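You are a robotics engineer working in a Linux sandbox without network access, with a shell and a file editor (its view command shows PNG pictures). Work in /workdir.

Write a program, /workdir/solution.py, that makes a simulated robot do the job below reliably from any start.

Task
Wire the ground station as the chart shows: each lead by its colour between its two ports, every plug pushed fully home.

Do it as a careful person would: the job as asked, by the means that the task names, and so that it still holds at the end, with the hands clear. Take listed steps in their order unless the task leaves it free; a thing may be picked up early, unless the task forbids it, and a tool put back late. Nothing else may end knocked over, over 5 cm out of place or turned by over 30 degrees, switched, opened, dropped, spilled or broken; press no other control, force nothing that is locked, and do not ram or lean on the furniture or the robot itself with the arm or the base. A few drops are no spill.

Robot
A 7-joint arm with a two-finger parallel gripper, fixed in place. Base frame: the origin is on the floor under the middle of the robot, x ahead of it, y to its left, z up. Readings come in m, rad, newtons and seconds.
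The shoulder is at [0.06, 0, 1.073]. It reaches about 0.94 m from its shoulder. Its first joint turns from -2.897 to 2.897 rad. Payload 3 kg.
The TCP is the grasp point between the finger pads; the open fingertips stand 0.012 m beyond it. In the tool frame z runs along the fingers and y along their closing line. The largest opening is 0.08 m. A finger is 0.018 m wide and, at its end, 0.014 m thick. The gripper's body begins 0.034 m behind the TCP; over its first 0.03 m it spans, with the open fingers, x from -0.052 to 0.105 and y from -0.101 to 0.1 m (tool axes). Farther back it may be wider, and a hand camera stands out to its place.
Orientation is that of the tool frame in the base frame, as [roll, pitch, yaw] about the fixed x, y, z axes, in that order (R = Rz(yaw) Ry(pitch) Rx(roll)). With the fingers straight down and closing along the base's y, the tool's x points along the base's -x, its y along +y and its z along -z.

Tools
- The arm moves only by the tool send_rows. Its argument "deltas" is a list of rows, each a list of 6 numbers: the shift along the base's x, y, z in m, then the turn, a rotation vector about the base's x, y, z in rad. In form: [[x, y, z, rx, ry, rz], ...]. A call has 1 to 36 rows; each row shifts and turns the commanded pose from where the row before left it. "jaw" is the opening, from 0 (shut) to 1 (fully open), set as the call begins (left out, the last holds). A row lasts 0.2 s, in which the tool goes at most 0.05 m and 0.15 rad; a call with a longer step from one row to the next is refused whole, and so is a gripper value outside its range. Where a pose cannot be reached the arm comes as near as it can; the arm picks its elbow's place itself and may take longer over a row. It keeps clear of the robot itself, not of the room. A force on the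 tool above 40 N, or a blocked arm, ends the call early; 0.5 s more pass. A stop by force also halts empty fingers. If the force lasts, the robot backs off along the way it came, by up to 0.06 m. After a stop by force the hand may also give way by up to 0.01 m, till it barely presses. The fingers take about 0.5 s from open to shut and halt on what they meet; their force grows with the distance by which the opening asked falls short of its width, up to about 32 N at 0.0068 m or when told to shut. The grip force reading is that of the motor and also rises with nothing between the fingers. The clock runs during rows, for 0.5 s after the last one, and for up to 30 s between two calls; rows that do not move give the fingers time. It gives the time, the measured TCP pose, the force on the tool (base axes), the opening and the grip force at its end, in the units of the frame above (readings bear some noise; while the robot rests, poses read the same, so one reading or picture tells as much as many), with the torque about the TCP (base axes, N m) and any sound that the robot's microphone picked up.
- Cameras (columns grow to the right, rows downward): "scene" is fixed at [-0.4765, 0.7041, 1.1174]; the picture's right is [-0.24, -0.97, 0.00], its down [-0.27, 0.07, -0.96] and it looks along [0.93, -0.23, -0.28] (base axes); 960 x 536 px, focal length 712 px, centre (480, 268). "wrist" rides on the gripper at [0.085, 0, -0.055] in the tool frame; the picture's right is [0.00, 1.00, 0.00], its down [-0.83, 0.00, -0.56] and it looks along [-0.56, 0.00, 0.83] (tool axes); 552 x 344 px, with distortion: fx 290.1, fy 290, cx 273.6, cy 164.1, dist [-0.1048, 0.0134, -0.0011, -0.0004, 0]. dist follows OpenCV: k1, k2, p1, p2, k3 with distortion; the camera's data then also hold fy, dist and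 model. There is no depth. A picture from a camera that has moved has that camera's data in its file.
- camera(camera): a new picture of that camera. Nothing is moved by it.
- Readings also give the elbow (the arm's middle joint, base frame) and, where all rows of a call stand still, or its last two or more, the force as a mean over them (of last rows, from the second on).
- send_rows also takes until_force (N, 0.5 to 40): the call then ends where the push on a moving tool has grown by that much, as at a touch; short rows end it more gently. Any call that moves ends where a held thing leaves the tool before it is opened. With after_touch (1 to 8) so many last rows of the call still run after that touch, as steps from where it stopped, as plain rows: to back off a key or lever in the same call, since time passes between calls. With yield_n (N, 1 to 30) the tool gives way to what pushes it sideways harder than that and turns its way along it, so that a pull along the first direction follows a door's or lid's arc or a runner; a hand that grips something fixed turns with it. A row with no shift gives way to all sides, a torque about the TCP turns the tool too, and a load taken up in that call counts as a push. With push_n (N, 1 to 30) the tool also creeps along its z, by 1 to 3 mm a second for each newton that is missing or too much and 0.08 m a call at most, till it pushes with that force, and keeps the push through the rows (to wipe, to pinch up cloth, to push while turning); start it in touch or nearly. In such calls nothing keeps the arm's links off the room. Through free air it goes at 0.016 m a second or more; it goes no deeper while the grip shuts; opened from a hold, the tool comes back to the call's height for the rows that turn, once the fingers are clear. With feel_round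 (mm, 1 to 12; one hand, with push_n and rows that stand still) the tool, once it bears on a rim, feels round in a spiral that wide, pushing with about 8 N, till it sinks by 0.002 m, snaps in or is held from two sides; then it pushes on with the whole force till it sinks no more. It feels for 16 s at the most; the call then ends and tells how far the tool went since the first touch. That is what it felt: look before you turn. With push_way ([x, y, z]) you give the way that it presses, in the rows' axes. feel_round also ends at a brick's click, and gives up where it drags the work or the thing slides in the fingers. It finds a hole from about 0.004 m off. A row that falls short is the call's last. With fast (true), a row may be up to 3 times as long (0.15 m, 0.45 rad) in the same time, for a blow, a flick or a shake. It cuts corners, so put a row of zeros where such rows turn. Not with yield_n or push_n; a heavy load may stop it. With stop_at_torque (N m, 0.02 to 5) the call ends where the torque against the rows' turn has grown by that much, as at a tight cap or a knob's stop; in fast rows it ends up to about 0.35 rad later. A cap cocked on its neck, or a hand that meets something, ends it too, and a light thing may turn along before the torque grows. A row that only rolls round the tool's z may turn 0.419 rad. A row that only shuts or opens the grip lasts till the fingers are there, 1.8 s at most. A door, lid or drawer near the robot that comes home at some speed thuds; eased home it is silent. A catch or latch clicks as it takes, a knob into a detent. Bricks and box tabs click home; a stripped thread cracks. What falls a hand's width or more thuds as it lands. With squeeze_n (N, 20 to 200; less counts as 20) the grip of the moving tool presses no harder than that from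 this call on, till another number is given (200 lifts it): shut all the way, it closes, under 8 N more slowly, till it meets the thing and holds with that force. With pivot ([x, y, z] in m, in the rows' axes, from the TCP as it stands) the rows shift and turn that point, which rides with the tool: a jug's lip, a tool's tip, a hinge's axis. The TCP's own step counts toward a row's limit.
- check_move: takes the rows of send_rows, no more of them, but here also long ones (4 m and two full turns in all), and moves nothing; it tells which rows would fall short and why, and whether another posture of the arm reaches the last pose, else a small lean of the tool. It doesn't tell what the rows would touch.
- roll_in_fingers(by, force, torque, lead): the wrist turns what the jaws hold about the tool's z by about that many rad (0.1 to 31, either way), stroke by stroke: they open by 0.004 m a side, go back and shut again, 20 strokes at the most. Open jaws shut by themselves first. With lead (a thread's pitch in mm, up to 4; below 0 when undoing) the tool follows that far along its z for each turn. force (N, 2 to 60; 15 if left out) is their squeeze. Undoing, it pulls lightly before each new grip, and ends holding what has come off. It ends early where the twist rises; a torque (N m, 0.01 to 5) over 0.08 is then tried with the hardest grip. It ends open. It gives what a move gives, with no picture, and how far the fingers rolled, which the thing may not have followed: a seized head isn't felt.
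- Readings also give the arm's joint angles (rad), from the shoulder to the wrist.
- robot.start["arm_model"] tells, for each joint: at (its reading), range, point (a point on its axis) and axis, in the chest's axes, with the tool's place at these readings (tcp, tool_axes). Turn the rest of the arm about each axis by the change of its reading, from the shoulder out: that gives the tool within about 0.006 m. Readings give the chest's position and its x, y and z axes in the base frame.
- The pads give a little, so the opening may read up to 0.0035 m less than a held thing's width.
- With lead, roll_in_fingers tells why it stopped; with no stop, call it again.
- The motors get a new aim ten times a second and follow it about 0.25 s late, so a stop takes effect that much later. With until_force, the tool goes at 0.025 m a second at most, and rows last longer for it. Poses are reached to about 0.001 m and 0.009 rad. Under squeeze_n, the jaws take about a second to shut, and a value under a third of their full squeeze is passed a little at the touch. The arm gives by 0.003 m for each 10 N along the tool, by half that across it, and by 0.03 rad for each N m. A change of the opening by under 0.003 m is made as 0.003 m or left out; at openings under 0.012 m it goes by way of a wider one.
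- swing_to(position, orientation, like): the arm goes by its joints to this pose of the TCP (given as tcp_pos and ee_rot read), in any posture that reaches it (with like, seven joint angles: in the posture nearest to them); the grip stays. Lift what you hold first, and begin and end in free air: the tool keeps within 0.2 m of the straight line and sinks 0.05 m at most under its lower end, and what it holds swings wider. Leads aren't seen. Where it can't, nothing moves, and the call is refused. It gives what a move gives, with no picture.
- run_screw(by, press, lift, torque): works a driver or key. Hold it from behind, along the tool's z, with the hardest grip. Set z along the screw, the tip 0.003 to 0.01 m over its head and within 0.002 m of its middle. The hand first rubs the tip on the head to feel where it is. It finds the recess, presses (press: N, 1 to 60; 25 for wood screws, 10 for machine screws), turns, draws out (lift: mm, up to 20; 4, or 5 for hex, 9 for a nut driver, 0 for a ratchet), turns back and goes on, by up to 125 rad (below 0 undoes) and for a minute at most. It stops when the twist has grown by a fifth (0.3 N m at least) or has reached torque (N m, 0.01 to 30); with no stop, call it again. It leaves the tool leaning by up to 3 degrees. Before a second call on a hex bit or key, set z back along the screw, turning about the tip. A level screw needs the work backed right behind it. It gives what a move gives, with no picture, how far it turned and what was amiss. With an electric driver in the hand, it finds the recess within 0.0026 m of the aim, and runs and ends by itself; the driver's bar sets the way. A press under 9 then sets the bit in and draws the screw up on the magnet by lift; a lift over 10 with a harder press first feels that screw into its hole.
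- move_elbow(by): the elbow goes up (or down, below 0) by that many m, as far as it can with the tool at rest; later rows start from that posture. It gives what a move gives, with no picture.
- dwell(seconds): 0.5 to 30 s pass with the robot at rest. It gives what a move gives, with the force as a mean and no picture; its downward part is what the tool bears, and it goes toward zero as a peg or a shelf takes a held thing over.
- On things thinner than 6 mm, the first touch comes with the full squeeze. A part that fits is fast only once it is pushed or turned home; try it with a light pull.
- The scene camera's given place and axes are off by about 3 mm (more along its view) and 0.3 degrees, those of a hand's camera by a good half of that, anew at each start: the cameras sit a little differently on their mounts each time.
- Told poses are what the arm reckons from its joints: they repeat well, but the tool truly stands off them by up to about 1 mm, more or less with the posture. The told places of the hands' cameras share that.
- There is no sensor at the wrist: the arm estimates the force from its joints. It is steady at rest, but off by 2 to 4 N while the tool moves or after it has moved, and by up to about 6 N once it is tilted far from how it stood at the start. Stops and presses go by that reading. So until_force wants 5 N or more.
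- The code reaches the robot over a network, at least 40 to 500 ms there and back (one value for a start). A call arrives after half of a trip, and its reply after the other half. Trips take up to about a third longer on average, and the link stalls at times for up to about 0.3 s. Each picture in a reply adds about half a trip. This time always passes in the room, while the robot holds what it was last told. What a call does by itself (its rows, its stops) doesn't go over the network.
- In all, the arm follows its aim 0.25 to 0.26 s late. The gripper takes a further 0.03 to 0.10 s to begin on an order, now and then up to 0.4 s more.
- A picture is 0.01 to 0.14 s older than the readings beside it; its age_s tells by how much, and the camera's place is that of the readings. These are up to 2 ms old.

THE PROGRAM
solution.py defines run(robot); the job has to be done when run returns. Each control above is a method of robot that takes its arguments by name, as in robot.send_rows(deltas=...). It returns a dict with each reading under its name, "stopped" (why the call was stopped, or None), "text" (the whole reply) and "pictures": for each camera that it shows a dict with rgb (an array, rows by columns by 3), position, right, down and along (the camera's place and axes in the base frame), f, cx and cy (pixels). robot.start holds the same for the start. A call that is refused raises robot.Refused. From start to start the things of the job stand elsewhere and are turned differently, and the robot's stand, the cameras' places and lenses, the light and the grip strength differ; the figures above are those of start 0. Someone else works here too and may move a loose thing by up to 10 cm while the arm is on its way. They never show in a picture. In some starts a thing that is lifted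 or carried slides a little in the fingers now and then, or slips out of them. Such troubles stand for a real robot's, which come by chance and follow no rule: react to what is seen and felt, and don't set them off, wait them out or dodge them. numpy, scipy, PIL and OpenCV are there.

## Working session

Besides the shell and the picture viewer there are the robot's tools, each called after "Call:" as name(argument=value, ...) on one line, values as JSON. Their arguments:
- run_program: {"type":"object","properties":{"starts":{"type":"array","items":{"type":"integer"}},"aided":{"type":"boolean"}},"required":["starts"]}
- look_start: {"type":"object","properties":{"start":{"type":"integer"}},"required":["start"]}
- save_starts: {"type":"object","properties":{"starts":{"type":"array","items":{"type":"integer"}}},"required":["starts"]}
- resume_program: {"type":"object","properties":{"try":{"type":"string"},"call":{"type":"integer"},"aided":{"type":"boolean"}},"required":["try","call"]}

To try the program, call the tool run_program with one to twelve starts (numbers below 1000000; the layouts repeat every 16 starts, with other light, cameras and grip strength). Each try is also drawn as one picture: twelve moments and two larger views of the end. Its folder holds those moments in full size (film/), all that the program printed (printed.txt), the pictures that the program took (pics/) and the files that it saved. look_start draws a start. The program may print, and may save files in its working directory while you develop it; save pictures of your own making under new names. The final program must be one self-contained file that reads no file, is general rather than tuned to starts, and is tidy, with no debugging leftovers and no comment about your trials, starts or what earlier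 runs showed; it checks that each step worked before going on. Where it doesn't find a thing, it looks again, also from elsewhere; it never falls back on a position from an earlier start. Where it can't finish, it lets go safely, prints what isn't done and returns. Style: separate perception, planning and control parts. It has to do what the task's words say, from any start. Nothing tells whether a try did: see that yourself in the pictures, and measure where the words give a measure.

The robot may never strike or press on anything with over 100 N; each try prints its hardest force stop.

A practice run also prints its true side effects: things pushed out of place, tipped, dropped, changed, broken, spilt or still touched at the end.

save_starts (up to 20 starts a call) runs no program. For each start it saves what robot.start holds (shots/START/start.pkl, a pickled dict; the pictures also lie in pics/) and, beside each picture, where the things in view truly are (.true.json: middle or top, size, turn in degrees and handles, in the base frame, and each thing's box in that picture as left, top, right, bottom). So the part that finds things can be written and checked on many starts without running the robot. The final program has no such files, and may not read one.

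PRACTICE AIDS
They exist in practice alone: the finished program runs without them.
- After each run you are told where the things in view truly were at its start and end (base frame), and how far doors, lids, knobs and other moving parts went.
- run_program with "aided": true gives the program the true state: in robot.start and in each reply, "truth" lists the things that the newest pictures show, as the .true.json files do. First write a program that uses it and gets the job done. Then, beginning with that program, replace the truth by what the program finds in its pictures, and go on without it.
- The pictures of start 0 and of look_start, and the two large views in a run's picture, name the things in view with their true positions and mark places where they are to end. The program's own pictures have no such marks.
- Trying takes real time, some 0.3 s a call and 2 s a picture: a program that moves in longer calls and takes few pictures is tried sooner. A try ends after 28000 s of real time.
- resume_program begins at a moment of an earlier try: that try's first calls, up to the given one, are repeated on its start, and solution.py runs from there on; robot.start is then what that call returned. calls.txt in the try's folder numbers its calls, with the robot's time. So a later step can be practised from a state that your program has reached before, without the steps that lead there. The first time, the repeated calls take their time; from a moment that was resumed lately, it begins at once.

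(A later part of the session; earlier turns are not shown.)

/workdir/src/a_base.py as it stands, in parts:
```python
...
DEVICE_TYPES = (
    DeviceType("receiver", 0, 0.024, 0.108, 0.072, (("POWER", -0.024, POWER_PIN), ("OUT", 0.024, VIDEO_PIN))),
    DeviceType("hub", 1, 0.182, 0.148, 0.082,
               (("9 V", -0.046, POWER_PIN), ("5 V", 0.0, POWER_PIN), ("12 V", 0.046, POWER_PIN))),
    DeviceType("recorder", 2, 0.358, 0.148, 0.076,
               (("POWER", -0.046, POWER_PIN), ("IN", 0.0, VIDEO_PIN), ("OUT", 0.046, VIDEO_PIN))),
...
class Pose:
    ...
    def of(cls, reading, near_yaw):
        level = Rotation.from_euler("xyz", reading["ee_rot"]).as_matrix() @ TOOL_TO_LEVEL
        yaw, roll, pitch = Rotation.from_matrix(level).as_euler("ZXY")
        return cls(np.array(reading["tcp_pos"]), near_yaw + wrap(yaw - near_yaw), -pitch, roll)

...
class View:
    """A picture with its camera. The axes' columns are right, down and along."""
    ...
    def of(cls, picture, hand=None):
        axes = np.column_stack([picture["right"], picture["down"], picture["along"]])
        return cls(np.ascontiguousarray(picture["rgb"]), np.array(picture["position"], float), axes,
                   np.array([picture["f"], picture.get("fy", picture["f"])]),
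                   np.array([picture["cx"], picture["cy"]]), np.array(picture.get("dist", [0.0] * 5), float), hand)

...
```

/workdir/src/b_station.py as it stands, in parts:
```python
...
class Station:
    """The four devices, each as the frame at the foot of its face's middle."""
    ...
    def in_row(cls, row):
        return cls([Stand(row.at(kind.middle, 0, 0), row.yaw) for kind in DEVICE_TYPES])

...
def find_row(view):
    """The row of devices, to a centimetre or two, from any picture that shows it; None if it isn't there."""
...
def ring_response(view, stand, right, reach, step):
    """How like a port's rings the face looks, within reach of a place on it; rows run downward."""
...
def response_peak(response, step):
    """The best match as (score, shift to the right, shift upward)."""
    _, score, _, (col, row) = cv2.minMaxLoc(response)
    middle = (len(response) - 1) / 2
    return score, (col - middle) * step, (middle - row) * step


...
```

```bash
cd /workdir; cat src/e_plan.py
```

```text
# ======================================================================================
# Planning
# ======================================================================================

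SHOULDER = np.array([0.06, 0.0, 1.073])
WRIST_REACH = 0.710         # shoulder to wrist with the elbow all but straight
FINGER_TIP, FINGER_HALF_WIDTH, FINGER_THICKNESS = 0.012, 0.009, 0.014
GRIP_OPENING, PINCH_OPENING = 0.023, 0.016
GRASP_LIMIT = 3.5           # a grasp that costs more is too likely to catch something else
USUAL_TILT = 0.2
CARRY_HEIGHT, CARRY_LANE = 0.07, 0.11    # a held plug travels this high and at least this far from the row
IN_THE_WAY = 0.04           # a loose plug this near a cord's course would end up under it
EASY_SPAN = 0.36            # plugs this far apart still leave their cord slack

HAND_POINTS = np.vstack([
    lattice((-0.024, -0.102, 0.035), (0.024, 0.102, 0.035), 0.008),     # the body's underside
    lattice((-0.032, -0.102, 0.060), (0.032, 0.102, 0.100), 0.020),     # the body
    lattice((0.030, -0.018, 0.039), (0.053, 0.018, 0.090), 0.012),      # the box on its front
    lattice((-0.106, -0.018, 0.034), (-0.040, 0.018, 0.090), 0.012),    # the camera
    lattice((-0.055, -0.055, 0.120), (0.055, 0.055, 0.240), 0.030)])    # the wrist


def finger_points(opening):
    tip = lattice((-FINGER_HALF_WIDTH, 0, -FINGER_TIP), (FINGER_HALF_WIDTH, FINGER_THICKNESS, 0.008), 0.007)
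    root = lattice((-0.010, 0.012, 0.022), (0.010, 0.030, 0.022), 0.007)
    finger = np.vstack([tip, root]) + (0, opening / 2, 0)
    return np.vstack([finger, finger * (1, -1, 1)])


def within_reach(pose):
    """Whether the arm reaches the pose, with the wrist's last joint short of its stops."""
    up = pose.axes[:, 2]
    to_shoulder = SHOULDER - pose.position - 0.207 * up
    rise = to_shoulder @ up
    bearing = np.arctan2(pose.position[1], pose.position[0] - SHOULDER[0])
    return (np.hypot(np.linalg.norm(to_shoulder - rise * up) - 0.088, rise) < WRIST_REACH
            and -1.7 < pose.yaw - bearing < 3.3)


class Room:
    """What the hand has to keep off: the devices with screen and aerials, the chart, and the plugs that are in."""

    def __init__(self, station, seated):
        self.station, self.row = station, station.row
        self.boxes, numbers = [], itertools.count()
        for kind, stand in zip(DEVICE_TYPES, station.stands):
            boxes = [((-kind.width / 2, -kind.depth, -0.1), (kind.width / 2, 0, CASE_HEIGHT))]
            boxes += {"monitor": [((-0.066, -0.075, 0), (0.066, -0.034, 0.150))],
                      "receiver": [((-0.066, -0.072, 0), (0.066, -0.044, 0.152))],
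                      "hub": [((-0.25, -0.40, 0), (0.35, -0.120, 0.360))]}.get(kind.name, [])
            boxes += [((offset - 0.007, 0, PORT_HEIGHT - 0.007), (offset + 0.007, 0.039, PORT_HEIGHT + 0.007))
                      for _, offset, _ in kind.ports if next(numbers) in seated]
            self.boxes.append((stand, np.array(boxes)))

    def clearance(self, points):
        gaps = []
        for stand, boxes in self.boxes:
            local = stand.local(points)[:, None]
            beyond = np.maximum(np.maximum(boxes[:, 0] - local, local - boxes[:, 1]), 0)
            gaps.append(np.sqrt((beyond ** 2).sum(2).min()))
        return min(gaps)

    def admits(self, pose, opening, margin=0.003):
        body = pose.position + HAND_POINTS @ pose.axes.T
        fingers = pose.position + finger_points(opening) @ pose.axes.T
        return (within_reach(pose) and body[:, 2].min() > self.station.bench_z + 0.014
                and self.clearance(np.vstack([body, fingers])) > margin)

    def admits_descent(self, pose, opening):
        return all(self.admits(pose.shifted(rise * UP), opening) for rise in (0, 0.03, 0.06))


def tip_drop(pose, opening):
    """How far below the TCP the lowest corner of the fingertips lies."""
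    half = opening / 2 + FINGER_THICKNESS
    return -(box_corners((-FINGER_HALF_WIDTH, -half, -FINGER_TIP), (FINGER_HALF_WIDTH, half, 0)) @ pose.axes[2]).min()


def wrist_yaws(yaw, row):
    """The heading as the wrist can reach it, going round one way or the other."""
    turned = row.yaw + wrap(yaw - row.yaw)
    return turned, turned + 2 * np.pi


def seat_pose(room, hold, port):
    """The pose in which the held plug is home in the port; None if the hand can't be there."""
    for roll in (0.0, 0.12, -0.12, 0.24, -0.24):
        pose = Pose(np.zeros(3), wrist_yaws(port.yaw, room.row)[0], -hold.pitch, roll)
        pose = pose.shifted(Plug.seated(hold.colour, port).centre - pose.axes @ hold.offset)
        if room.admits(pose, GRIP_OPENING, 0.0015):
            return pose
    return None


@dataclass(frozen=True)
class Grasp:
    pose: Pose
    opening: float
    cost: float
    on_cord: bool = False


def finger_tracks(pose, inner, opening, z):
    """Points at height z that the fingertips come down on or sweep over as they shut to inner."""
    side = lattice((-0.011, inner, 0), (0.011, opening / 2 + FINGER_THICKNESS, 0), 0.002)
    flat = replace(pose, tilt=0.0, roll=0.0)
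    tips = pose.position - FINGER_TIP * pose.axes[:, 2]
    return np.append(tips[:2], z) + np.vstack([side, side * (1, -1, 1)]) @ flat.axes.T


def lowered_to(pose, opening, floor):
    """The pose with the fingertips just at the floor's height, still astride the line that it was on."""
    rise = floor + tip_drop(pose, opening) - pose.position[2]
    return pose.shifted(rise * (UP + np.tan(pose.roll) * np.cross(heading(pose.yaw), UP)))


def misses_near(misses, point):
    return sum(np.linalg.norm(point[:2] - miss[:2]) < 0.012 for miss in misses)


def plan_grasp(room, plug, clutter, port=None, limit=np.inf):
    """The best grasp on a plug's grip: one that can go on into the port or, without a port, any that moves it."""
    bench_z, options = room.station.bench_z, []
    along = np.arange(-0.03, 0.026, 0.002)
    covered = clutter(np.array([plug.along(x) + 0.006 * UP for x in along]))
    tilts = (USUAL_TILT, 0.15, 0.28, 0.36) if port else (USUAL_TILT, 0.32, 0.05, -0.15, -0.35)
    for flip, skew, tilt, roll, back, rise in itertools.product(
            (0,) if port else (0, np.pi), (0, 0.15, -0.15, 0.3, -0.3), tilts, (0, 0.12, -0.12),
            (0.002, 0.0, 0.005, 0.008) if port else (0.002, 0.008, -0.004, -0.009), (0.0015, 0.005)):
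        cost = (3 * abs(skew) + 2 * abs(tilt - USUAL_TILT) + 5 * abs(roll) + 60 * abs(back - 0.002)
                + 100 * (rise - 0.0015) + 0.3 * flip + covered @ np.where(abs(along + back) < 0.0105, 1.5, 0.25))
        options.append((cost, flip, skew, tilt, roll, back, rise))
    best = None
    for cost, flip, skew, tilt, roll, back, rise in sorted(options):
        if cost >= limit:
            break
        opening = GRIP_OPENING + 0.02 * abs(skew)
        for yaw in wrist_yaws(plug.yaw + flip + skew, room.row):
            pose = Pose(plug.along(-back), yaw, tilt + np.clip(plug.pitch * np.cos(flip), -0.4, 0.15), roll)
            pose = lowered_to(pose, opening, max(bench_z + rise, plug.centre[2] - BODY_WIDTH / 2))
            if not within_reach(pose):
                continue
            in_way = clutter(finger_tracks(pose, 0.008, opening, bench_z + 0.004)).mean()
            total = cost + in_way * (15 if rise > 0.004 else 40)
            if (total < limit and room.admits_descent(pose, opening)
                    and (not port or seat_pose(room, Hold.taken(plug, pose), port))):
                best, limit = Grasp(pose, opening, total), total
    return best


def plan_pinch(room, bench, plug, misses):
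    """The best grasp on the cord behind a plug, to draw the plug out of a place where it can't be taken."""
    cord, clutter, best = bench.trace_cord(plug, 0.16), bench.clutter_round(plug), None
    for k, flip, tilt in itertools.product(range(2, len(cord) - 2), (0, np.pi), (0.0, 0.2, -0.2)):
        way = cord[k - 2] - cord[k + 2]
        for yaw in wrist_yaws(np.arctan2(way[1], way[0]) + flip, room.row):
            pose = lowered_to(Pose(cord[k], yaw, tilt), PINCH_OPENING, room.station.bench_z + 0.0003)
            cost = (0.5 + 0.1 * abs(k - 3) + 0.3 * flip + abs(tilt) + 2 * misses_near(misses, cord[k])
                    + 40 * clutter(finger_tracks(pose, 0.005, PINCH_OPENING, cord[k, 2])).mean())
            if (not best or cost < best.cost) and room.admits_descent(pose, PINCH_OPENING):
                best = Grasp(pose, PINCH_OPENING, cost, on_cord=True)
    return best


def cord_course(first, second):
    """The outline, seen from above, of the bench that a lead will close off once it is in these two ports."""
    start, end = (port.centre[:2] - (BODY_LENGTH + RELIEF_LENGTH) * heading(port.yaw)[:2] for port in (first, second))
    t = np.linspace(0, 1, 40)[:, None]
    for bow in np.arange(0.02, 0.3, 0.01):
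        cord = start + t * t * (3 - 2 * t) * (end - start) - 3 * bow * t * (1 - t) * heading(first.yaw)[:2]
        if np.linalg.norm(np.diff(cord, axis=0), axis=1).sum() > CORD_LENGTH:
            break
    return np.vstack([first.centre[:2], cord, second.centre[:2]]).astype(np.float32)


def gap_to(courses, point):
    """How far the point lies outside all the courses."""
    return min((-cv2.pointPolygonTest(c, (float(point[0]), float(point[1])), True) for c in courses), default=np.inf)


@dataclass(frozen=True)
class Step:
    """Take the plug and put it in the port of this number or, with no port, lay it a margin clear of the courses."""
    plug: Plug
    mate: Plug
    grasp: Grasp
    port: int = None
    courses: tuple = ()
    margin: float = 0.0


def plan_rest(room, bench, step, pose):
    """Where to lay down a plug that was taken at the pose: on bare bench, facing the row, not far from its mate."""
    row, plug = room.row, step.plug
    foot = np.append(plug.centre[:2], room.station.bench_z)
    bare = cv2.blur(np.maximum(bench.wood, 0.6 * bench.shares[plug.colour]), (29, 33))
    spots = row.at(*lattice((-0.24, 0.09, 0), (ROW_LENGTH + 0.02, 0.21, 0), 0.01).T)
    gaps = np.array([gap_to(step.courses, spot) for spot in spots])
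    costs = (30 * (1 - bench.value(bare, spots)) + 4 * np.linalg.norm(spots - foot, axis=1)
             + 6 * abs(row.local(spots)[:, 1] - 0.17) + 20 * np.maximum(step.margin - gaps, 0) + 10 * (gaps < IN_THE_WAY))
    if step.mate:
        costs += 20 * np.maximum(np.linalg.norm(spots - step.mate.centre, axis=1) - EASY_SPAN, 0)
    for spot in spots[costs.argsort()[:400]]:
        if not within_reach(Pose(spot + 0.05 * UP + 0.02 * row.ahead, row.yaw, USUAL_TILT)):
            continue
        for off in (0, 0.5, -0.5, 1, -1):
            for yaw in wrist_yaws(pose.yaw + row.yaw + off - plug.yaw, row):
                rest = replace(pose, position=spot + turn((yaw - pose.yaw) * UP) @ (pose.position - foot), yaw=yaw)
                if room.admits_descent(rest, GRIP_OPENING):
                    return rest
    return pose


def route_cost(row, plug, mate, port, other_port):
    """What speaks against taking this plug of a lead to this port: a long way, a dragged mate, a twist in the cord."""
    cost = np.linalg.norm(plug.centre - port.centre)
    if not mate:
        return cost
    here, there, mate_here, mate_there = row.local(
        np.array([plug.centre, port.centre, mate.centre, other_port.centre]))[:, 0]
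    crossings = int((here < mate_here) != (there < mate_here)) + int((there < mate_here) != (there < mate_there))
    return (cost + (0.3 + 2 * abs(there - mate_there)) * crossings ** 2
            + 15 * max(np.linalg.norm(mate.centre - port.centre) - EASY_SPAN, 0))


class Planner:
    """Chooses the steps.

    A lead lifted from under another one hooks it, and hooks add up to knots. So the leads are wired one at a time,
    and those that a finished cord would come to lie on are set aside beforehand.
    """

    def __init__(self, station, wiring):
        self.station, self.wiring = station, wiring
        self.pairs = {colour: [n for n, c in enumerate(wiring) if c == colour] for colour in COLOURS}
        self.courses = {colour: cord_course(*(station.ports[n] for n in pair)) for colour, pair in self.pairs.items()}
        self.seated = set()     # the numbers of the ports that have their plug
        self.handled = []       # the colour of each plug that has been moved, in turn
        self.misses = []        # places where a grasp came to nothing

    @property
    def room(self):
        return Room(self.station, self.seated)

    def free_ports(self, colour):
        return [n for n in self.pairs[colour] if n not in self.seated]

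    def mate_of(self, plug, loose):
        mates = [Plug.seated(plug.colour, self.station.ports[n]) for n in self.pairs[plug.colour] if n in self.seated]
        return next(iter(mates + [p for p in loose if p.colour == plug.colour and p is not plug]), None)

    def grasp_limit(self, plug):
        return GRASP_LIMIT - 2 * misses_near(self.misses, plug.centre) - 4 * max(0.75 - plug.match, 0)

    def any_grasp(self, bench, plug):
        """The best grasp to move the plug by: on its grip or on its cord."""
        by_grip = plan_grasp(self.room, plug, bench.clutter_round(plug), limit=self.grasp_limit(plug))
        if by_grip and by_grip.cost < 1.5:
            return by_grip
        return min(filter(None, (by_grip, plan_pinch(self.room, bench, plug, self.misses))),
                   key=lambda grasp: grasp.cost, default=None)

    def clearing_step(self, bench, loose, leads):
        """Sets aside a plug that lies where one of the leads before its own will run."""
        courses = {colour: tuple(self.courses[c] for c in leads[:k]) for k, colour in enumerate(leads)}
        waiting = [p for p in loose if gap_to(courses[p.colour], p.centre) < IN_THE_WAY
                   and self.handled.count(p.colour) < 4]
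        waiting.sort(key=lambda p: (leads.index(p.colour), self.station.row.local(p.centre)[0]))
        for k, plug in enumerate(waiting):
            grasp = self.any_grasp(bench, plug)
            if grasp and grasp.cost < GRASP_LIMIT + 1:
                later = sum(leads.index(p.colour) >= leads.index(plug.colour) for p in waiting[k + 1:]
                            if abs(p.centre - plug.centre).max() < 0.3)
                return Step(plug, self.mate_of(plug, loose), grasp, None, courses[plug.colour],
                            IN_THE_WAY + 0.015 + 0.055 * later)
        return None

    def wiring_step(self, bench, loose, colour):
        """Takes a plug of the lead to a port, or first to a place where it can be taken properly."""
        ports, choices = self.station.ports, []
        for plug in (p for p in loose if p.colour == colour):
            mate, helping = self.mate_of(plug, loose), None
            for number in self.free_ports(colour):
                cost = route_cost(self.station.row, plug, mate, ports[number], ports[sum(self.pairs[colour]) - number])
                grasp = plan_grasp(self.room, plug, bench.clutter_round(plug), ports[number], self.grasp_limit(plug))
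                if grasp:
                    choices.append((cost + grasp.cost, Step(plug, mate, grasp, number)))
                    continue
                helping = helping or self.any_grasp(bench, plug)
                if helping:
                    choices.append((cost + GRASP_LIMIT + helping.cost, Step(plug, mate, helping)))
        return min(choices, key=lambda choice: choice[0])[1] if choices else None

    def next_step(self, bench, loose):
        leads = sorted((c for c in COLOURS if self.free_ports(c)), key=lambda c: sum(self.pairs[c]))

        def rank(colour):
            buried = sum(gap_to([self.courses[colour]], p.centre) < IN_THE_WAY for p in loose if p.colour != colour)
            last_handled = max((k for k, c in enumerate(self.handled) if c == colour), default=-1)
            return len(self.free_ports(colour)), buried, -last_handled

        step = all(len(self.free_ports(c)) == 2 for c in leads) and self.clearing_step(bench, loose, leads)
        for colour in sorted(leads, key=rank):
            step = step or self.wiring_step(bench, loose, colour)
        return step
```

```bash
cd /workdir; cat src/f_arm.py src/g_job.py; cat dev/debug.py dev/brief.sh dev/runlib.py dev/load.py
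```

```text
# ======================================================================================
# Control: the arm
# ======================================================================================

STILL = np.zeros(6)
FULL_OPENING = 0.08
GIVE = 0.00015      # metres per newton across the tool


class Arm:
    """The robot's controls, with the commanded pose kept track of and the wrist camera's mount applied."""

    def __init__(self, robot):
        self.robot = robot
        self.reading = robot.start
        self.aim = Pose.of(self.reading, 0.0)
        self.mount = np.zeros(6)
        self.sounds = ""

    @property
    def pose(self):
        return Pose.of(self.reading, self.aim.yaw)

    @property
    def opening(self):
        return self.reading["gripper_width"]

    @property
    def force(self):
        return np.array(self.reading["contact_force"])

    def send(self, rows, end, **options):
        """Sends rows that lead to the pose end; says whether they all ran.

        Stops and presses shift the commanded pose, so the aim is then taken anew from the readings.
        """
        self.reading = self.robot.send_rows(deltas=[[float(v) for v in row] for row in rows], **options)
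        self.sounds += str(self.reading.get("heard") or "")
        self.aim = end
        if self.reading["stopped"] or "push_n" in options or not self.is_at(end):
            self.aim = self.pose
        LOG(' send',len(rows),{k:round(v,2) for k,v in options.items() if k!='push_way'},'t',self.reading['time_s'],'err',((self.pose.position-end.position)*1e3).round(1),round(self.pose.angle_to(end),3),'F',self.force.round(1),'w',self.opening,self.reading.get('heard') or '',(self.reading['stopped'] or '')[:150])  #DBG
        return not self.reading["stopped"]

    def is_at(self, pose):
        return np.linalg.norm(self.pose.position - pose.position) < 0.004 and self.pose.angle_to(pose) < 0.035

    def move(self, *poses, step=0.04, **options):
        """Goes through the poses in straight lines; says whether it got there without a stop."""
        path = [self.aim]
        for pose in poses:
            last = path[-1]
            count = int(np.ceil(max(np.linalg.norm(pose.position - last.position) / step, last.angle_to(pose) / 0.14, 1)))
            path += [last.toward(pose, (k + 1) / count) for k in range(count)]
        rows = [np.append(b.position - a.position, Rotation.from_matrix(b.axes @ a.axes.T).as_rotvec())
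                for a, b in zip(path, path[1:])]
        for k in range(0, len(rows), 36):
            if not self.send(rows[k:k + 36], path[min(k + 36, len(rows))], **options):
                return False
        return True

    def settle(self, pose, tolerance, free_way=np.zeros(3)):
        """Takes out what the arm falls short of a pose by, but not along free_way; says whether it is there."""
        for _ in range(4):
            error = pose.position - self.pose.position
            error -= (error @ free_way) * free_way
            if np.linalg.norm(error) < tolerance and self.is_at(pose):
                break
            if not self.move(replace(pose, position=self.aim.position + 0.8 * error) if self.is_at(pose) else pose):
                break
        return self.is_at(pose)

    def touch_down(self, by, force=7):
        """Goes down by so much or till it bears on something; returns how far short it stayed."""
        goal = self.aim.shifted(-by * UP)
        for _ in range(3):
            before = self.force[2]
            if self.move(goal, until_force=force) or self.force[2] - before > 3:
                break
        return self.pose.position[2] - goal.position[2]

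    def relax(self):
        """Backs off by as much as the arm is sprung."""
        self.move(self.aim.shifted(GIVE * self.force))
        self.aim = self.pose

    def set_opening(self, opening):
        self.send([STILL], self.aim, jaw=opening / FULL_OPENING)

    def press(self, way, force, rows=3, **options):
        """Creeps along a way till the tool pushes with the force."""
        self.send([STILL] * rows, self.aim, push_n=force, push_way=[float(v) for v in way], **options)

    def raw_look(self):
        reply = self.robot.camera(camera="wrist")
        TRUTH[:] = reply.get('truth') or []; PICS.append(dict(reply['pictures']['wrist'],rgb=None,hand=(astuple(self.pose),self.opening))); LOG('  pic',len(PICS)-1)  #DBG
        return View.of(reply["pictures"]["wrist"], (self.pose, self.opening))

    def look(self):
        return self.raw_look().corrected(self.mount)


# ======================================================================================
# Control: the job
# ======================================================================================

class GiveUp(Exception):
    """The job can't go on; the text says why."""


CALIBRATION_VIEWS = (   # right, out and up from the first port's foot; turn from the row's heading; tilt
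    (0.10, 0.12, 0.13, 0.6, 0.5), (0.024, 0.08, 0.09, 0.0, 0.2), (0.12, 0.08, 0.16, -0.5, -0.1),
    (0.182, 0.08, 0.09, 0.0, 0.2), (0.358, 0.08, 0.09, 0.0, 0.2), (0.43, 0.08, 0.16, 0.6, -0.1),
    (0.528, 0.08, 0.09, 0.0, 0.2), (0.42, 0.12, 0.13, -0.45, 0.5))
SURVEY_VIEWS = ((-0.07, 0.19, 0.22, 0.0, -0.3), (0.21, 0.18, 0.22, 0.0, -0.3), (0.49, 0.18, 0.22, 0.0, -0.3))
SNAG_FORCE = 7
MOST_STEPS = 22


def row_pose(row, right, out, up, yaw, tilt):
    return Pose(row.at(right, out, up), row.yaw + yaw, tilt)


class Job:
    def __init__(self, robot):
        self.arm = Arm(robot)
        self.station = None
        self.planner = None

    @property
    def room(self):
        return self.planner.room

    def sight(self):
        return Sight(self.arm.look(), self.station)

    def height_of(self, pose):
        return pose.position[2] - self.station.bench_z

    def at_height(self, pose, height):
        return pose.shifted((height - self.height_of(pose)) * UP)

    # ----- finding the station

    def measure_station(self):
        arm = self.arm
        row = find_row(View.of(arm.robot.start["pictures"]["scene"]))
        arm.move(row_pose(row, ROW_LENGTH / 2, 0.2, 0.25, 0, 0.35), jaw=1)
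        views = [arm.raw_look()]
        station = place_devices(views[0], row)
        for place in CALIBRATION_VIEWS:
            arm.move(row_pose(station.row, *place))
            views.append(arm.raw_look())
        for reach in (0.008, 0.003):
            station, arm.mount, counts = adjust(views, station, arm.mount, reach)
        LOG('station',(arm.mount*1e3).round(1),round(station.bench_z,4),counts); STATE.update(mount=arm.mount,stands=[(s.origin,s.yaw) for s in station.stands])  #DBG
        self.station = station

    def read_wiring(self):
        for right, out, up, tilt in ((0.24, 0.09, 0.33, 0.7), (0.18, 0.12, 0.35, 0.65), (0.30, 0.16, 0.36, 0.7)):
            self.arm.move(row_pose(self.station.row, right, out, up, 0, tilt))
            wiring = read_chart(self.arm.look(), self.station)
            LOG('chart',wiring)  #DBG
            if wiring:
                self.planner = Planner(self.station, wiring)
                return
        raise GiveUp("the chart could not be read")

    def survey(self, places=SURVEY_VIEWS):
        arm, row, sights = self.arm, self.station.row, []
        if row.local(arm.aim.position)[0] > ROW_LENGTH / 2:
            places = places[::-1]
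        for place in places:
            arm.move(self.at_height(arm.aim, max(self.height_of(arm.aim), 0.16)), row_pose(row, *place), step=0.05, jaw=1)
            sights.append(self.sight())
        return BenchMap(sights, self.station)

    # ----- handling a plug

    def look_closer(self, bench, step):
        """Goes over the step's plug and plans its grasp anew; None if the plug isn't as it seemed."""
        arm, room, pose = self.arm, self.room, step.grasp.pose
        arm.move(self.at_height(pose, 0.16), pose.shifted(0.07 * UP), jaw=0.6)
        if step.grasp.on_cord:
            return step
        sight = self.sight()
        plug = fit_lying_plug([sight] + bench.sights_of(step.plug.centre)[:2], step.plug, self.station.bench_z)
        plug = fit_plug([sight], plug)
        LOG(' closer',SHOW(self.station,plug),((plug.centre-step.plug.centre)*1e3).round(1),VERSUS(plug.colour,plug.centre,plug.axes))  #DBG
        if plug.match < 0.55:
            return None
        port = None if step.port is None else self.station.ports[step.port]
        grasp = plan_grasp(room, plug, bench.clutter_round(plug), port, GRASP_LIMIT + 1)
        return grasp and replace(step, plug=plug, grasp=grasp)

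    def take(self, grasp):
        """Shuts the fingers at the grasp; says whether they hold what they should. If not they are open again."""
        arm, above = self.arm, grasp.pose.shifted(0.018 * UP)
        LOG(' grasp',round(grasp.cost,2),'cord' if grasp.on_cord else '',np.round([grasp.pose.yaw-self.station.row.yaw,grasp.pose.tilt,grasp.pose.roll],2),round(self.height_of(grasp.pose),4))  #DBG
        if not (arm.move(grasp.pose.shifted(0.04 * UP), above, step=0.02, jaw=grasp.opening / FULL_OPENING)
                and arm.settle(above, 0.001)):
            return False
        if arm.touch_down(0.018) > 0.005:
            return False
        arm.set_opening(0)
        least, most = (0.0015, 0.0055) if grasp.on_cord else (0.0105, 0.017 if grasp.cost < 1 else 0.0142)
        if least < arm.opening < most:
            return True
        arm.set_opening(max(grasp.opening, arm.opening + 0.006))
        return False

    def carry(self, *poses):
        """Moves with something in the fingers; stops short and says so if its cord catches or it slips out."""
        arm, free = self.arm, self.arm.force
        for pose in poses:
            for attempt in itertools.count():
                if arm.move(pose, until_force=SNAG_FORCE):
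                    break
                if arm.opening < 0.0015 or np.linalg.norm(arm.force - free) > SNAG_FORCE - 1.5 or attempt == 4:
                    return False
        return True

    def way_out(self, pose):
        """Poses that lead from the pose up into the lane in which plugs are carried."""
        row = self.station.row
        outward = -max(CARRY_LANE - row.local(pose.position)[1], 0) * row.ahead
        return pose.shifted(0.012 * UP), self.at_height(pose, CARRY_HEIGHT).shifted(outward)

    def put_down(self, rest):
        """Lays what is held at the rest pose, drawing it backward at the last so that it lies straight."""
        arm = self.arm
        LOG('NOTE rest',(self.station.row.local(rest.position)[:2]*1e3).round())  #DBG
        over = self.at_height(rest, CARRY_HEIGHT).shifted(0.02 * self.station.row.ahead)
        if not self.carry(over, rest.shifted(0.012 * UP)):
            self.carry(self.at_height(arm.aim, self.height_of(rest) + 0.012))
        arm.touch_down(0.011)
        arm.set_opening(GRIP_OPENING)

    def bring_before(self, hold, port):
        """Carries the plug to the lane before its port; returns the hold as it then is, or None."""
        arm, ahead = self.arm, heading(port.yaw)
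        home = seat_pose(self.room, hold, port)
        if not home:
            return None
        check = replace(self.at_height(home, CARRY_HEIGHT).shifted(-0.1 * ahead), tilt=-0.1, roll=0.0)
        if not self.carry(*self.way_out(arm.aim), check):
            return None
        sight = self.sight()
        LOG(' hold',(hold.offset*1e3).round(1),np.degrees(hold.pitch).round(1),VERSUS(hold.colour,*hold.placed(arm.pose))); PICS[-1].update(hold=astuple(hold),truth=list(TRUTH))  #DBG
        return hold

    def push_home(self, hold, port):
        """Puts the held plug in the port; says whether it went home. If not, the hand is back before the port."""
        arm, ahead = self.arm, heading(port.yaw)
        home = seat_pose(self.room, hold, port)
        ready = home.shifted(-(port.pin + 0.005) * ahead)
        if not (self.carry(ready.shifted(0.012 * UP - 0.02 * ahead), ready) and arm.settle(ready, 0.0004, ahead)):
            return False

        def gap():
            LOG('  at',(Stand(home.position,port.yaw).local(arm.pose.position)*1e3).round(1),(arm.force@Stand(home.position,port.yaw).axes).round(1),np.round(arm.reading.get('mean force',0),1))  #DBG
            return (home.position - arm.pose.position) @ ahead

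        gap()  #DBG
        arm.sounds = ""
        arm.move(arm.aim.shifted((port.pin + 0.006) * ahead), until_force=7)
        if gap() > port.pin - 0.003:
            arm.press(ahead, 20, feel_round=4)
        for force in (20, 30):
            if gap() < port.pin - 0.002 and "snap" not in arm.sounds:
                arm.press(ahead, force, rows=8)
        done = gap() < 0.004 and "snap" in arm.sounds
        arm.relax()
        LOG(' done',done,arm.sounds,round(gap(),4))  #DBG
        if not done:
            arm.move(ready)
        return done

    def carry_out(self, bench, planned):
        """Does one step. Whatever comes of it, the hand is empty afterward."""
        arm = self.arm
        step = self.look_closer(bench, planned)
        if not (step and self.take(step.grasp)):
            self.planner.misses.append(planned.grasp.pose.position)
            LOG(' MISS')  #DBG
            return
        taken_at = arm.pose
        self.planner.handled.append(step.plug.colour)
        if step.port is None:
            drawn = taken_at.shifted((0.008 * UP - 0.04 * heading(step.plug.yaw)) * step.grasp.on_cord)
            self.carry(drawn, *self.way_out(drawn))
        else:
            port = self.station.ports[step.port]
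            hold = self.bring_before(Hold.taken(step.plug, taken_at), port)
            if hold and self.push_home(hold, port):
                self.planner.seated.add(step.port)
                arm.set_opening(GRIP_OPENING)
                arm.move(arm.aim.shifted(0.04 * UP - 0.01 * heading(port.yaw)), step=0.02)
                return
            LOG(' REFUSED',arm.opening)  #DBG
            self.carry(*self.way_out(arm.aim)[1:])
        if arm.opening > 0.0015:
            self.put_down(plan_rest(self.room, bench, step, taken_at))

    def wire(self):
        planner, ports = self.planner, self.station.ports
        for _ in range(MOST_STEPS):
            bench = self.survey()
            emptied = {n for n in planner.seated if bench.shows_empty(ports[n], planner.wiring[n])}
            planner.seated -= emptied
            loose = [plug for colour in COLOURS for plug in bench.find_plugs(colour, len(planner.free_ports(colour)))]
            LOG('== map',len(MAPS),10-len(planner.seated),' '.join(p.colour[0]+SHOW(self.station,p) for p in loose)); MAPS.append(bench); emptied and LOG('NOTE emptied',emptied)  #DBG
            step = planner.next_step(bench, loose)
            if not step:
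                break
            LOG(' choices',[(step.plug.colour,int(1e3*self.station.row.local(step.plug.centre)[0]),step.port,0,round(float(step.grasp.cost),1))])  #DBG
            self.carry_out(bench, step)


def run(robot):
    job = Job(robot)
    STATE['job'] = job  #DBG
    job.measure_station()
    job.read_wiring()
    job.wire()

import pickle, traceback
TRUTH, PICS, MAPS, STATE, LINES = [], [], [], {}, []
def LOG(*a):
    LINES.append(' '.join(str(x) for x in a))
def SHOW(st,p):
    l=st.row.local(p.centre)*1e3
    return f"({l[0]:.0f},{l[1]:.0f} y{np.degrees(wrap(p.yaw-st.row.yaw)):.0f}"+(f" z{l[2]:.0f} p{np.degrees(p.pitch):.0f}" if l[2]>7.3 else "")+f" m{p.match*100:.0f})"
def VERSUS(colour,centre,axes):
    T=[t for t in TRUTH if t['name']==colour+' plug']
    if not T: return ''
    mid=centre+axes[:,0]*(0.001 if colour in('white','yellow') else -0.001)
    t=min(T,key=lambda t:np.linalg.norm(t['centre']-mid)); yaw=np.arctan2(axes[1,0],axes[0,0])
    e=Stand(np.array(t['centre']),yaw).local(mid)*1e3
    return f"[err r{e[0]:.1f} o{e[1]:.1f} u{e[2]:.1f} yaw{np.degrees(wrap(yaw-np.radians(t['yaw']+90))):.0f} pitch{np.degrees(np.arcsin(axes[2,0])):.1f} true tilt{t['tilt']}]"
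_run=run
def run(robot):
    try:
        _run(robot)
    except Exception:
        LOG(traceback.format_exc()); print(traceback.format_exc()[-500:])
    job=STATE.pop('job')
    print('seated',job.planner and len(job.planner.seated),'t',job.arm.reading['time_s'],'surveys',len(MAPS))
    open('log.txt','w').write('\n'.join(LINES)+'\n')
    pickle.dump(dict(STATE,pics=PICS),open('state.pkl','wb'))
    ims=[]
    for M in MAPS:
        right,out=np.meshgrid(np.arange(-0.3,0.68,0.0022),np.arange(-0.03,0.39,0.0022)); P=M.row.at(right,out,0.003)
        im=np.zeros(P.shape,np.uint8); near=np.full(right.shape,9.)
        for s in M.sights:
            d=np.linalg.norm(P-s.view.position,axis=2); use=(s.view.sample((1-s.fingers).astype(np.float32),P)>0.99)&(d<near)
            im[use]=s.view.sample(s.view.rgb,P)[use]; near[use]=d[use]
        cv2.putText(im,str(len(ims)),(5,20),0,0.7,(255,0,255),2); ims.append(im)
    if ims:
        ims+=[0*ims[0]]*(-len(ims)%4)
        cv2.imwrite('maps.png',np.vstack([np.hstack(ims[k:k+4]) for k in range(0,len(ims),4)])[...,::-1])
#!/bin/bash
# one line per step
python3 - "$@" <<'PY'
import sys,re
for run in sys.argv[1:]:
    print('#',run); cur=''
    for l in open(f'/workdir/runs/{run}/log.txt'):
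        l=l.strip()
        if l.startswith('=='): print(cur); cur='m'+l.split()[2]+f' {l.count("(")}/{l.split()[3]}'; hand=False
        elif l.startswith('choices'):
            m=re.search(r"\('(\w+)', (-?\d+), (\w+), ([\d.]+), ([\d.]+)\)",l); cur+=' '+(f'{m[1]}@{m[2]}>{m[3]} c{m[5]}' if m else 'none')
        elif l.startswith('grasp') and 'cord' in l: cur+=' CORD'
        elif l.startswith('hold'):
            m=re.search(r'err (r\S+ o\S+ u\S+) yaw(\S+) pitch(\S+) true tilt(\d+)',l)
            if m: cur+=f' [{m[1]} dp{abs(float(m[3]))-(90-int(m[4])):.0f}]'
        elif l.startswith('seen'): cur+=' '+l
        elif l.startswith('send'):
            if 'feel_round' in l: cur+=' feel'
            elif 'push_n' in l: cur+=' p'+re.search(r"'push_n': (\d+)",l)[1]
            if 'snap' in l: cur+='*'
            if 'thud' in l: cur+=' THUD'
            if 'stopped' in l and 'push_n' not in l and "'until_force': 7" not in l: cur+=' STOP('+l.split('stopped')[1][10:40]+')'
        elif l.startswith('done'): cur+=' '+('OK' if 'True' in l else 'FAIL')+' g'+str(round(float(l.split()[-1])*1e3,1))
        elif l.startswith(('MISS','REFUSED','NOTE','Trace','insp')): cur+=' '+l
    print(cur)
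PY
from load import *
from PIL import Image
def loadrun(run):
    d=pickle.load(open(f'/workdir/runs/{run}/state.pkl','rb'))
    files=sorted(glob.glob(f'/workdir/runs/{run}/pics/*_wrist.png'),key=lambda f:int(os.path.basename(f).split('_')[0]))[1:]
    st=Station([Stand(*s) for s in d['stands']])
    def view(k):
        p=dict(d['pics'][k]); p['rgb']=np.array(Image.open(files[k]).convert('RGB'))
        return View.of(p,(Pose(*p['hand'][0]),p['hand'][1])).corrected(d['mount'])
    return st,view,d
import sys,pickle,json,glob,os
sys.path.insert(0,'/workdir/dev')
from mont import mont
def code(*parts):
    g={'__name__':'__main__'}
    exec(compile(''.join(open(f).read() for f in sorted(glob.glob('/workdir/src/*.py'))),'solution','exec'),g); return g
globals().update({k:v for k,v in code().items() if not k.startswith('__')})
def data(run):
    d=pickle.load(open(f'/workdir/runs/{run}/data.pkl','rb')); m=d['mount']
    for v in d['cal']+d['survey']+[d['chart']]:
        p,R,w=v['hand']; v['hand']=(Pose.of({'tcp_pos':p,'ee_rot':Rotation.from_matrix(R).as_euler('xyz')},0),w)
    return dict(st=Station([Stand(*s) for s in d['stands']]),mount=m,cal=[View(**v).corrected(m) for v in d['cal']],chart=View(**d['chart']).corrected(m),survey=[View(**v).corrected(m) for v in d['survey']])
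def outline(rgb,mask,col=(255,0,255)):
    im=rgb.copy(); im[(mask>0)&(cv2.erode(mask.astype(np.uint8),np.ones((3,3)))==0)]=col; return im

import cv2
PAL={'red':(255,0,0),'green':(0,200,0),'blue':(0,80,255),'yellow':(255,230,0),'white':(255,255,255)}
def tint(shares,base=None):
    im=sum(s[...,None]*np.array(PAL[c],np.float32) for c,s in shares.items())
    if base is not None: im=im+base[...,None]*50
    return im.clip(0,255).astype(np.uint8)
def draw_plug(im,view,centre,axes,k=1,col=(255,0,255)):
    for part in (GRIP,CONE):
        cv2.polylines(im,[cv2.convexHull((((view.project(centre+part@axes.T)+0.5)*k-0.5)*8).astype(np.int32))],True,col,1,cv2.LINE_AA,3)
```

View /workdir/runs/010_start6/maps.png

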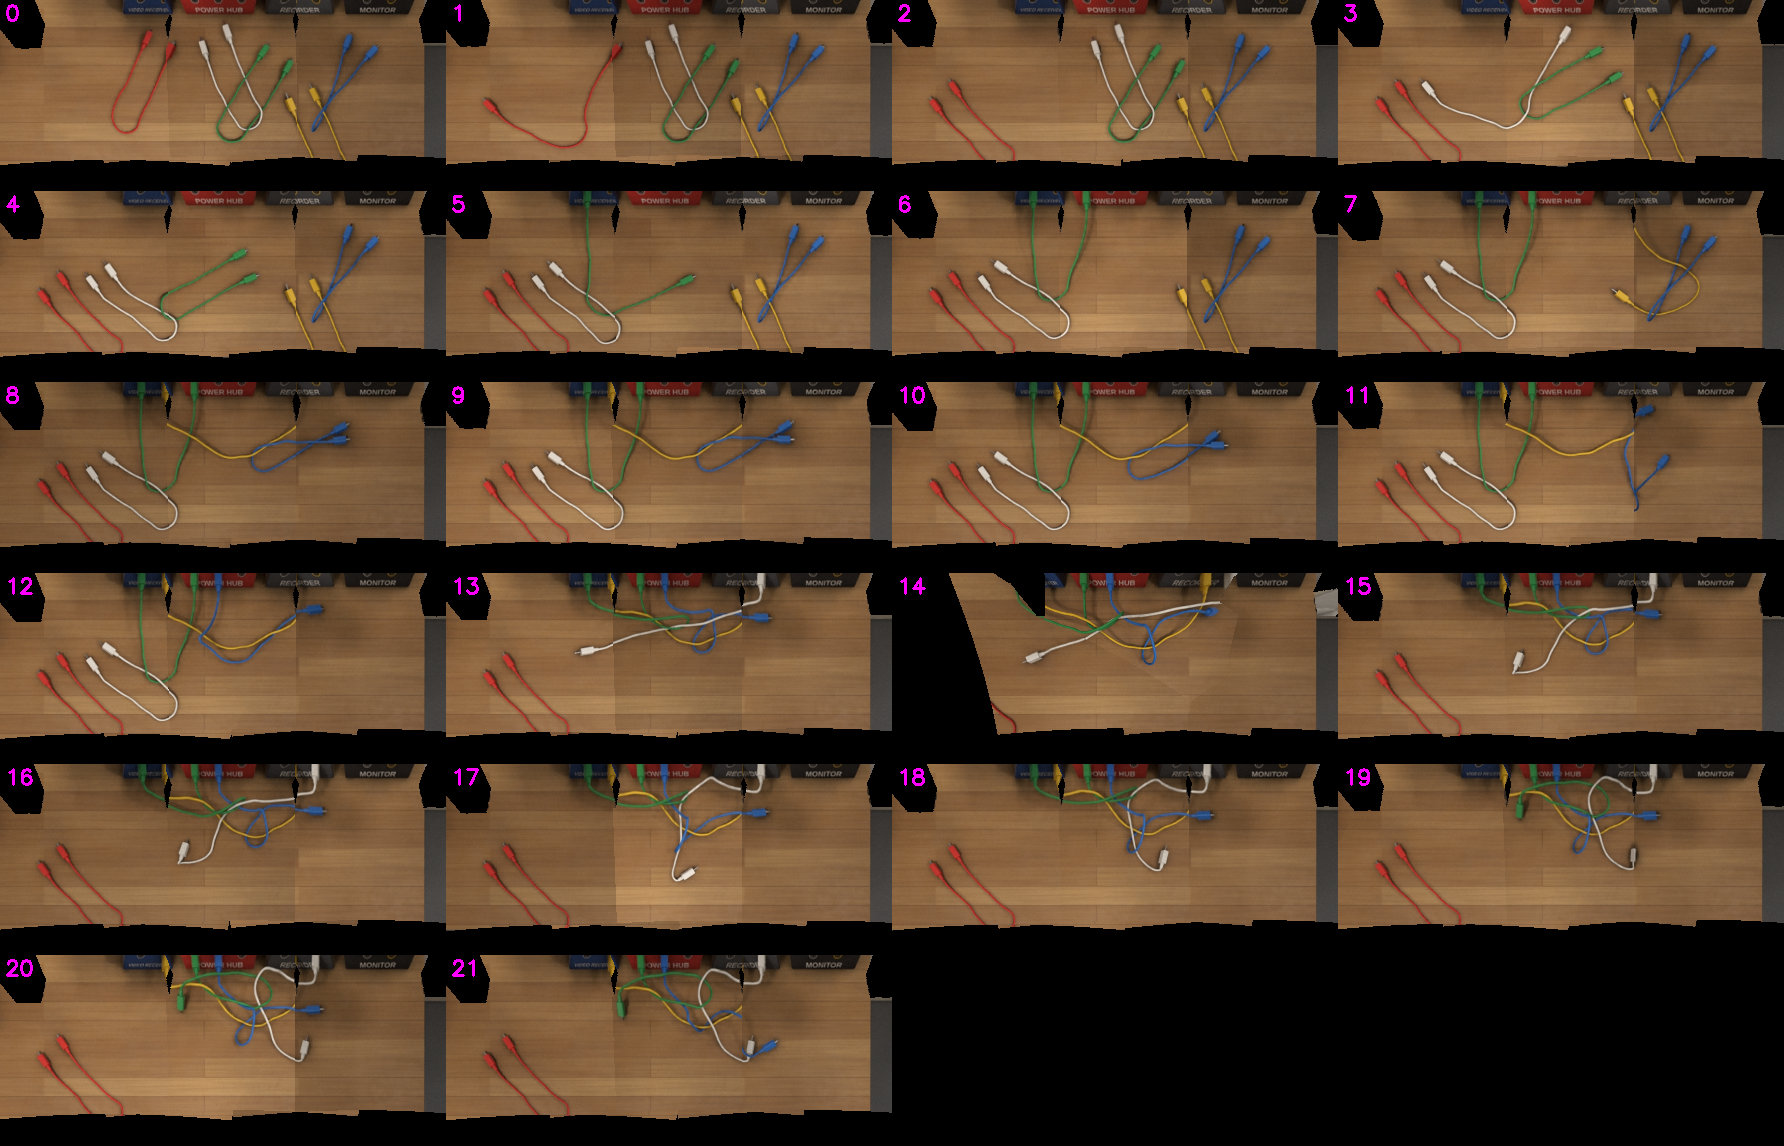

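```bash
cd /workdir; ls runs/010_start5/pics runs/010_start14/pics runs/010_start9/pics; cat runs/010_start9/log.txt | grep -v send; nproc; cat dev/mont.py
```

```text
runs/010_start14/pics:
000_scene.json
000_scene.png
000_wrist.json
000_wrist.png
002_wrist.json
002_wrist.png

runs/010_start5/pics:
000_scene.json
000_scene.png
000_wrist.json
000_wrist.png
002_wrist.json
002_wrist.png

runs/010_start9/pics:
000_scene.json
000_scene.png
000_wrist.json
000_wrist.png
002_wrist.json
002_wrist.png
005_wrist.json
005_wrist.png
007_wrist.json
007_wrist.png
009_wrist.json
009_wrist.png
012_wrist.json
012_wrist.png
014_wrist.json
014_wrist.png
016_wrist.json
016_wrist.png
019_wrist.json
019_wrist.png
021_wrist.json
021_wrist.png
024_wrist.json
024_wrist.png
026_wrist.json
026_wrist.png
028_wrist.json
028_wrist.png
030_wrist.json
030_wrist.png
  pic 0
  pic 1
  pic 2
  pic 3
  pic 4
  pic 5
  pic 6
  pic 7
  pic 8
station [ 0.9  0.3  1.3 -3.   2.9 -0.1] 0.7404 [4, 4, 4, 6, 4, 3, 5, 4, 5, 4]
  pic 9
chart ['green', 'yellow', 'green', 'blue', 'red', 'blue', 'yellow', 'white', 'red', 'white']
  pic 10
  pic 11
  pic 12
== map 0 10 
2
import sys,glob
from PIL import Image, ImageDraw
def mont(files,out,cols=3,scale=1.0,rot=True,crop=None):
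    ims=[]
    for f in files:
        im=Image.open(f).convert('RGB') if isinstance(f,str) else Image.fromarray(f)
        if rot and im.size==(552,344): im=im.rotate(180)
        if crop: im=im.crop(crop)
        im=im.resize((int(im.width*scale),int(im.height*scale)),Image.LANCZOS)
        if isinstance(f,str): ImageDraw.Draw(im).text((3,3),f.split('/')[-1],fill=(255,0,255))
        ims.append(im)
    w=max(i.width for i in ims);h=max(i.height for i in ims)
    M=Image.new('RGB',(w*cols,h*((len(ims)+cols-1)//cols)))
    for k,i in enumerate(ims): M.paste(i,((k%cols)*w,(k//cols)*h))
    M.save(out)
if __name__=='__main__':
    mont(sys.argv[4:],sys.argv[1],int(sys.argv[2]),float(sys.argv[3]))
```

```bash
cd /workdir; python3 dev/mont.py /tmp/m.png 3 1 runs/010_start5/pics/002_wrist.png runs/010_start14/pics/002_wrist.png runs/010_start9/pics/002_wrist.png runs/010_start9/pics/026_wrist.png runs/010_start9/pics/028_wrist.png runs/010_start9/pics/030_wrist.png
```

```text
(no output)
```

View /tmp/m.png

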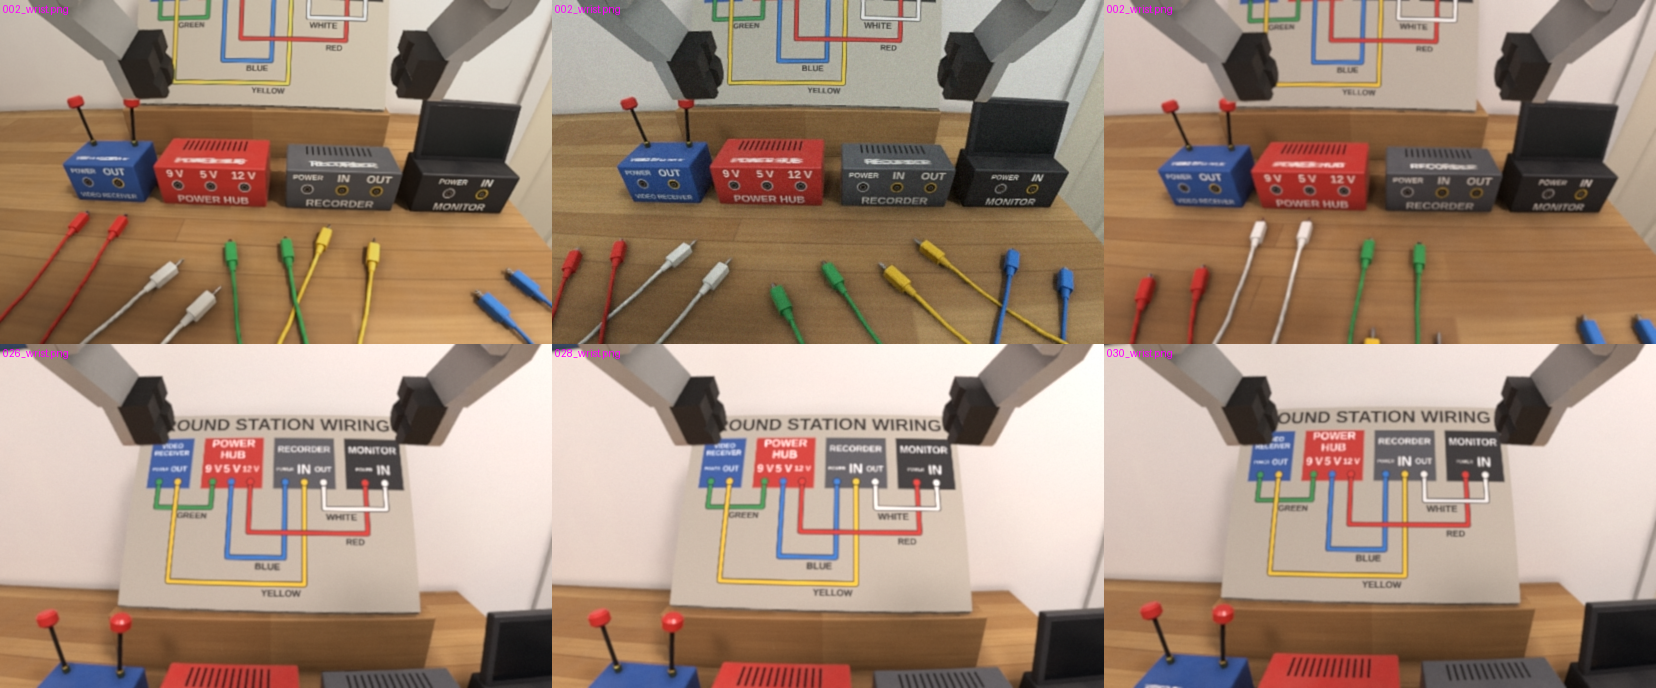

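```bash
cd /workdir; tail -12 runs/010_start9/log.txt | cut -c1-300; cd dev; cat > t13.py <<'E'
from load import *
from PIL import Image
for run in ('010_start5','010_start14','010_start9','010_start0','010_start6'):
    def pic(n):
        j=json.load(open(f'../runs/{run}/pics/{n}.json')); j['rgb']=np.array(Image.open(f'../runs/{run}/pics/{n}.png').convert('RGB')); return View.of(j)
    row=find_row(pic('000_scene')); v=pic('002_wrist'); print(run,row.origin.round(3),np.degrees(row.yaw))
    for kind, stand in zip(DEVICE_TYPES, Station.in_row(row).stands):
        response = np.mean([ring_response(v, stand, offset, 0.03, 0.0005) for _, offset, _ in kind.ports], 0)
        print('  ',np.round(response_peak(response,0.0005),3))
E
python3 t13.py
```

```text
  pic 8
station [ 0.9  0.3  1.3 -3.   2.9 -0.1] 0.7404 [4, 4, 4, 6, 4, 3, 5, 4, 5, 4]
 send 7 {} t 23.7 err [0.5 0.1 0.4] 0.007 F [ 0.9 -0.2  1.7] w 0.08  
  pic 9
chart ['green', 'yellow', 'green', 'blue', 'red', 'blue', 'yellow', 'white', 'red', 'white']
 send 9 {'jaw': 1} t 24.8 err [ 285.7 -146.3  108.4] 0.985 F [-0.2  1.2  1.8] w 0.08  
  pic 10
 send 9 {'jaw': 1} t 25.9 err [ 80.3  44.  107.5] 0.983 F [ 1.1 -0.1  2.5] w 0.08  
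  pic 11
 send 9 {'jaw': 1} t 27.0 err [-115.3  236.9  105.5] 0.961 F [-0.9  1.2  3.7] w 0.08  
  pic 12
== map 0 10 
010_start5 [0.294 0.712 0.74 ] 48.00000000000001
   [ 0.307 -0.027  0.018]
   [0.337 0.005 0.01 ]
   [0.385 0.002 0.004]
   [ 0.458  0.007 -0.003]
010_start14 [0.293 0.65  0.74 ] 46.0
   [ 0.345 -0.024  0.014]
   [0.38  0.012 0.01 ]
   [0.426 0.006 0.008]
   [0.695 0.004 0.005]
010_start9 [0.237 0.718 0.74 ] 46.0
   [0.429 0.004 0.005]
   [ 0.57  -0.     0.002]
   [ 0.491 -0.002  0.   ]
   [ 0.571  0.001 -0.002]
010_start0 [0.309 0.79  0.74 ] 46.0
   [0.513 0.002 0.002]
   [ 0.675 -0.003 -0.001]
   [ 0.63  -0.004 -0.003]
   [ 0.675 -0.002 -0.005]
010_start6 [0.237 0.79  0.74 ] 46.0
   [0.499 0.002 0.006]
   [ 0.686 -0.002  0.004]
   [ 0.551 -0.002  0.   ]
   [ 0.59   0.002 -0.002]
```

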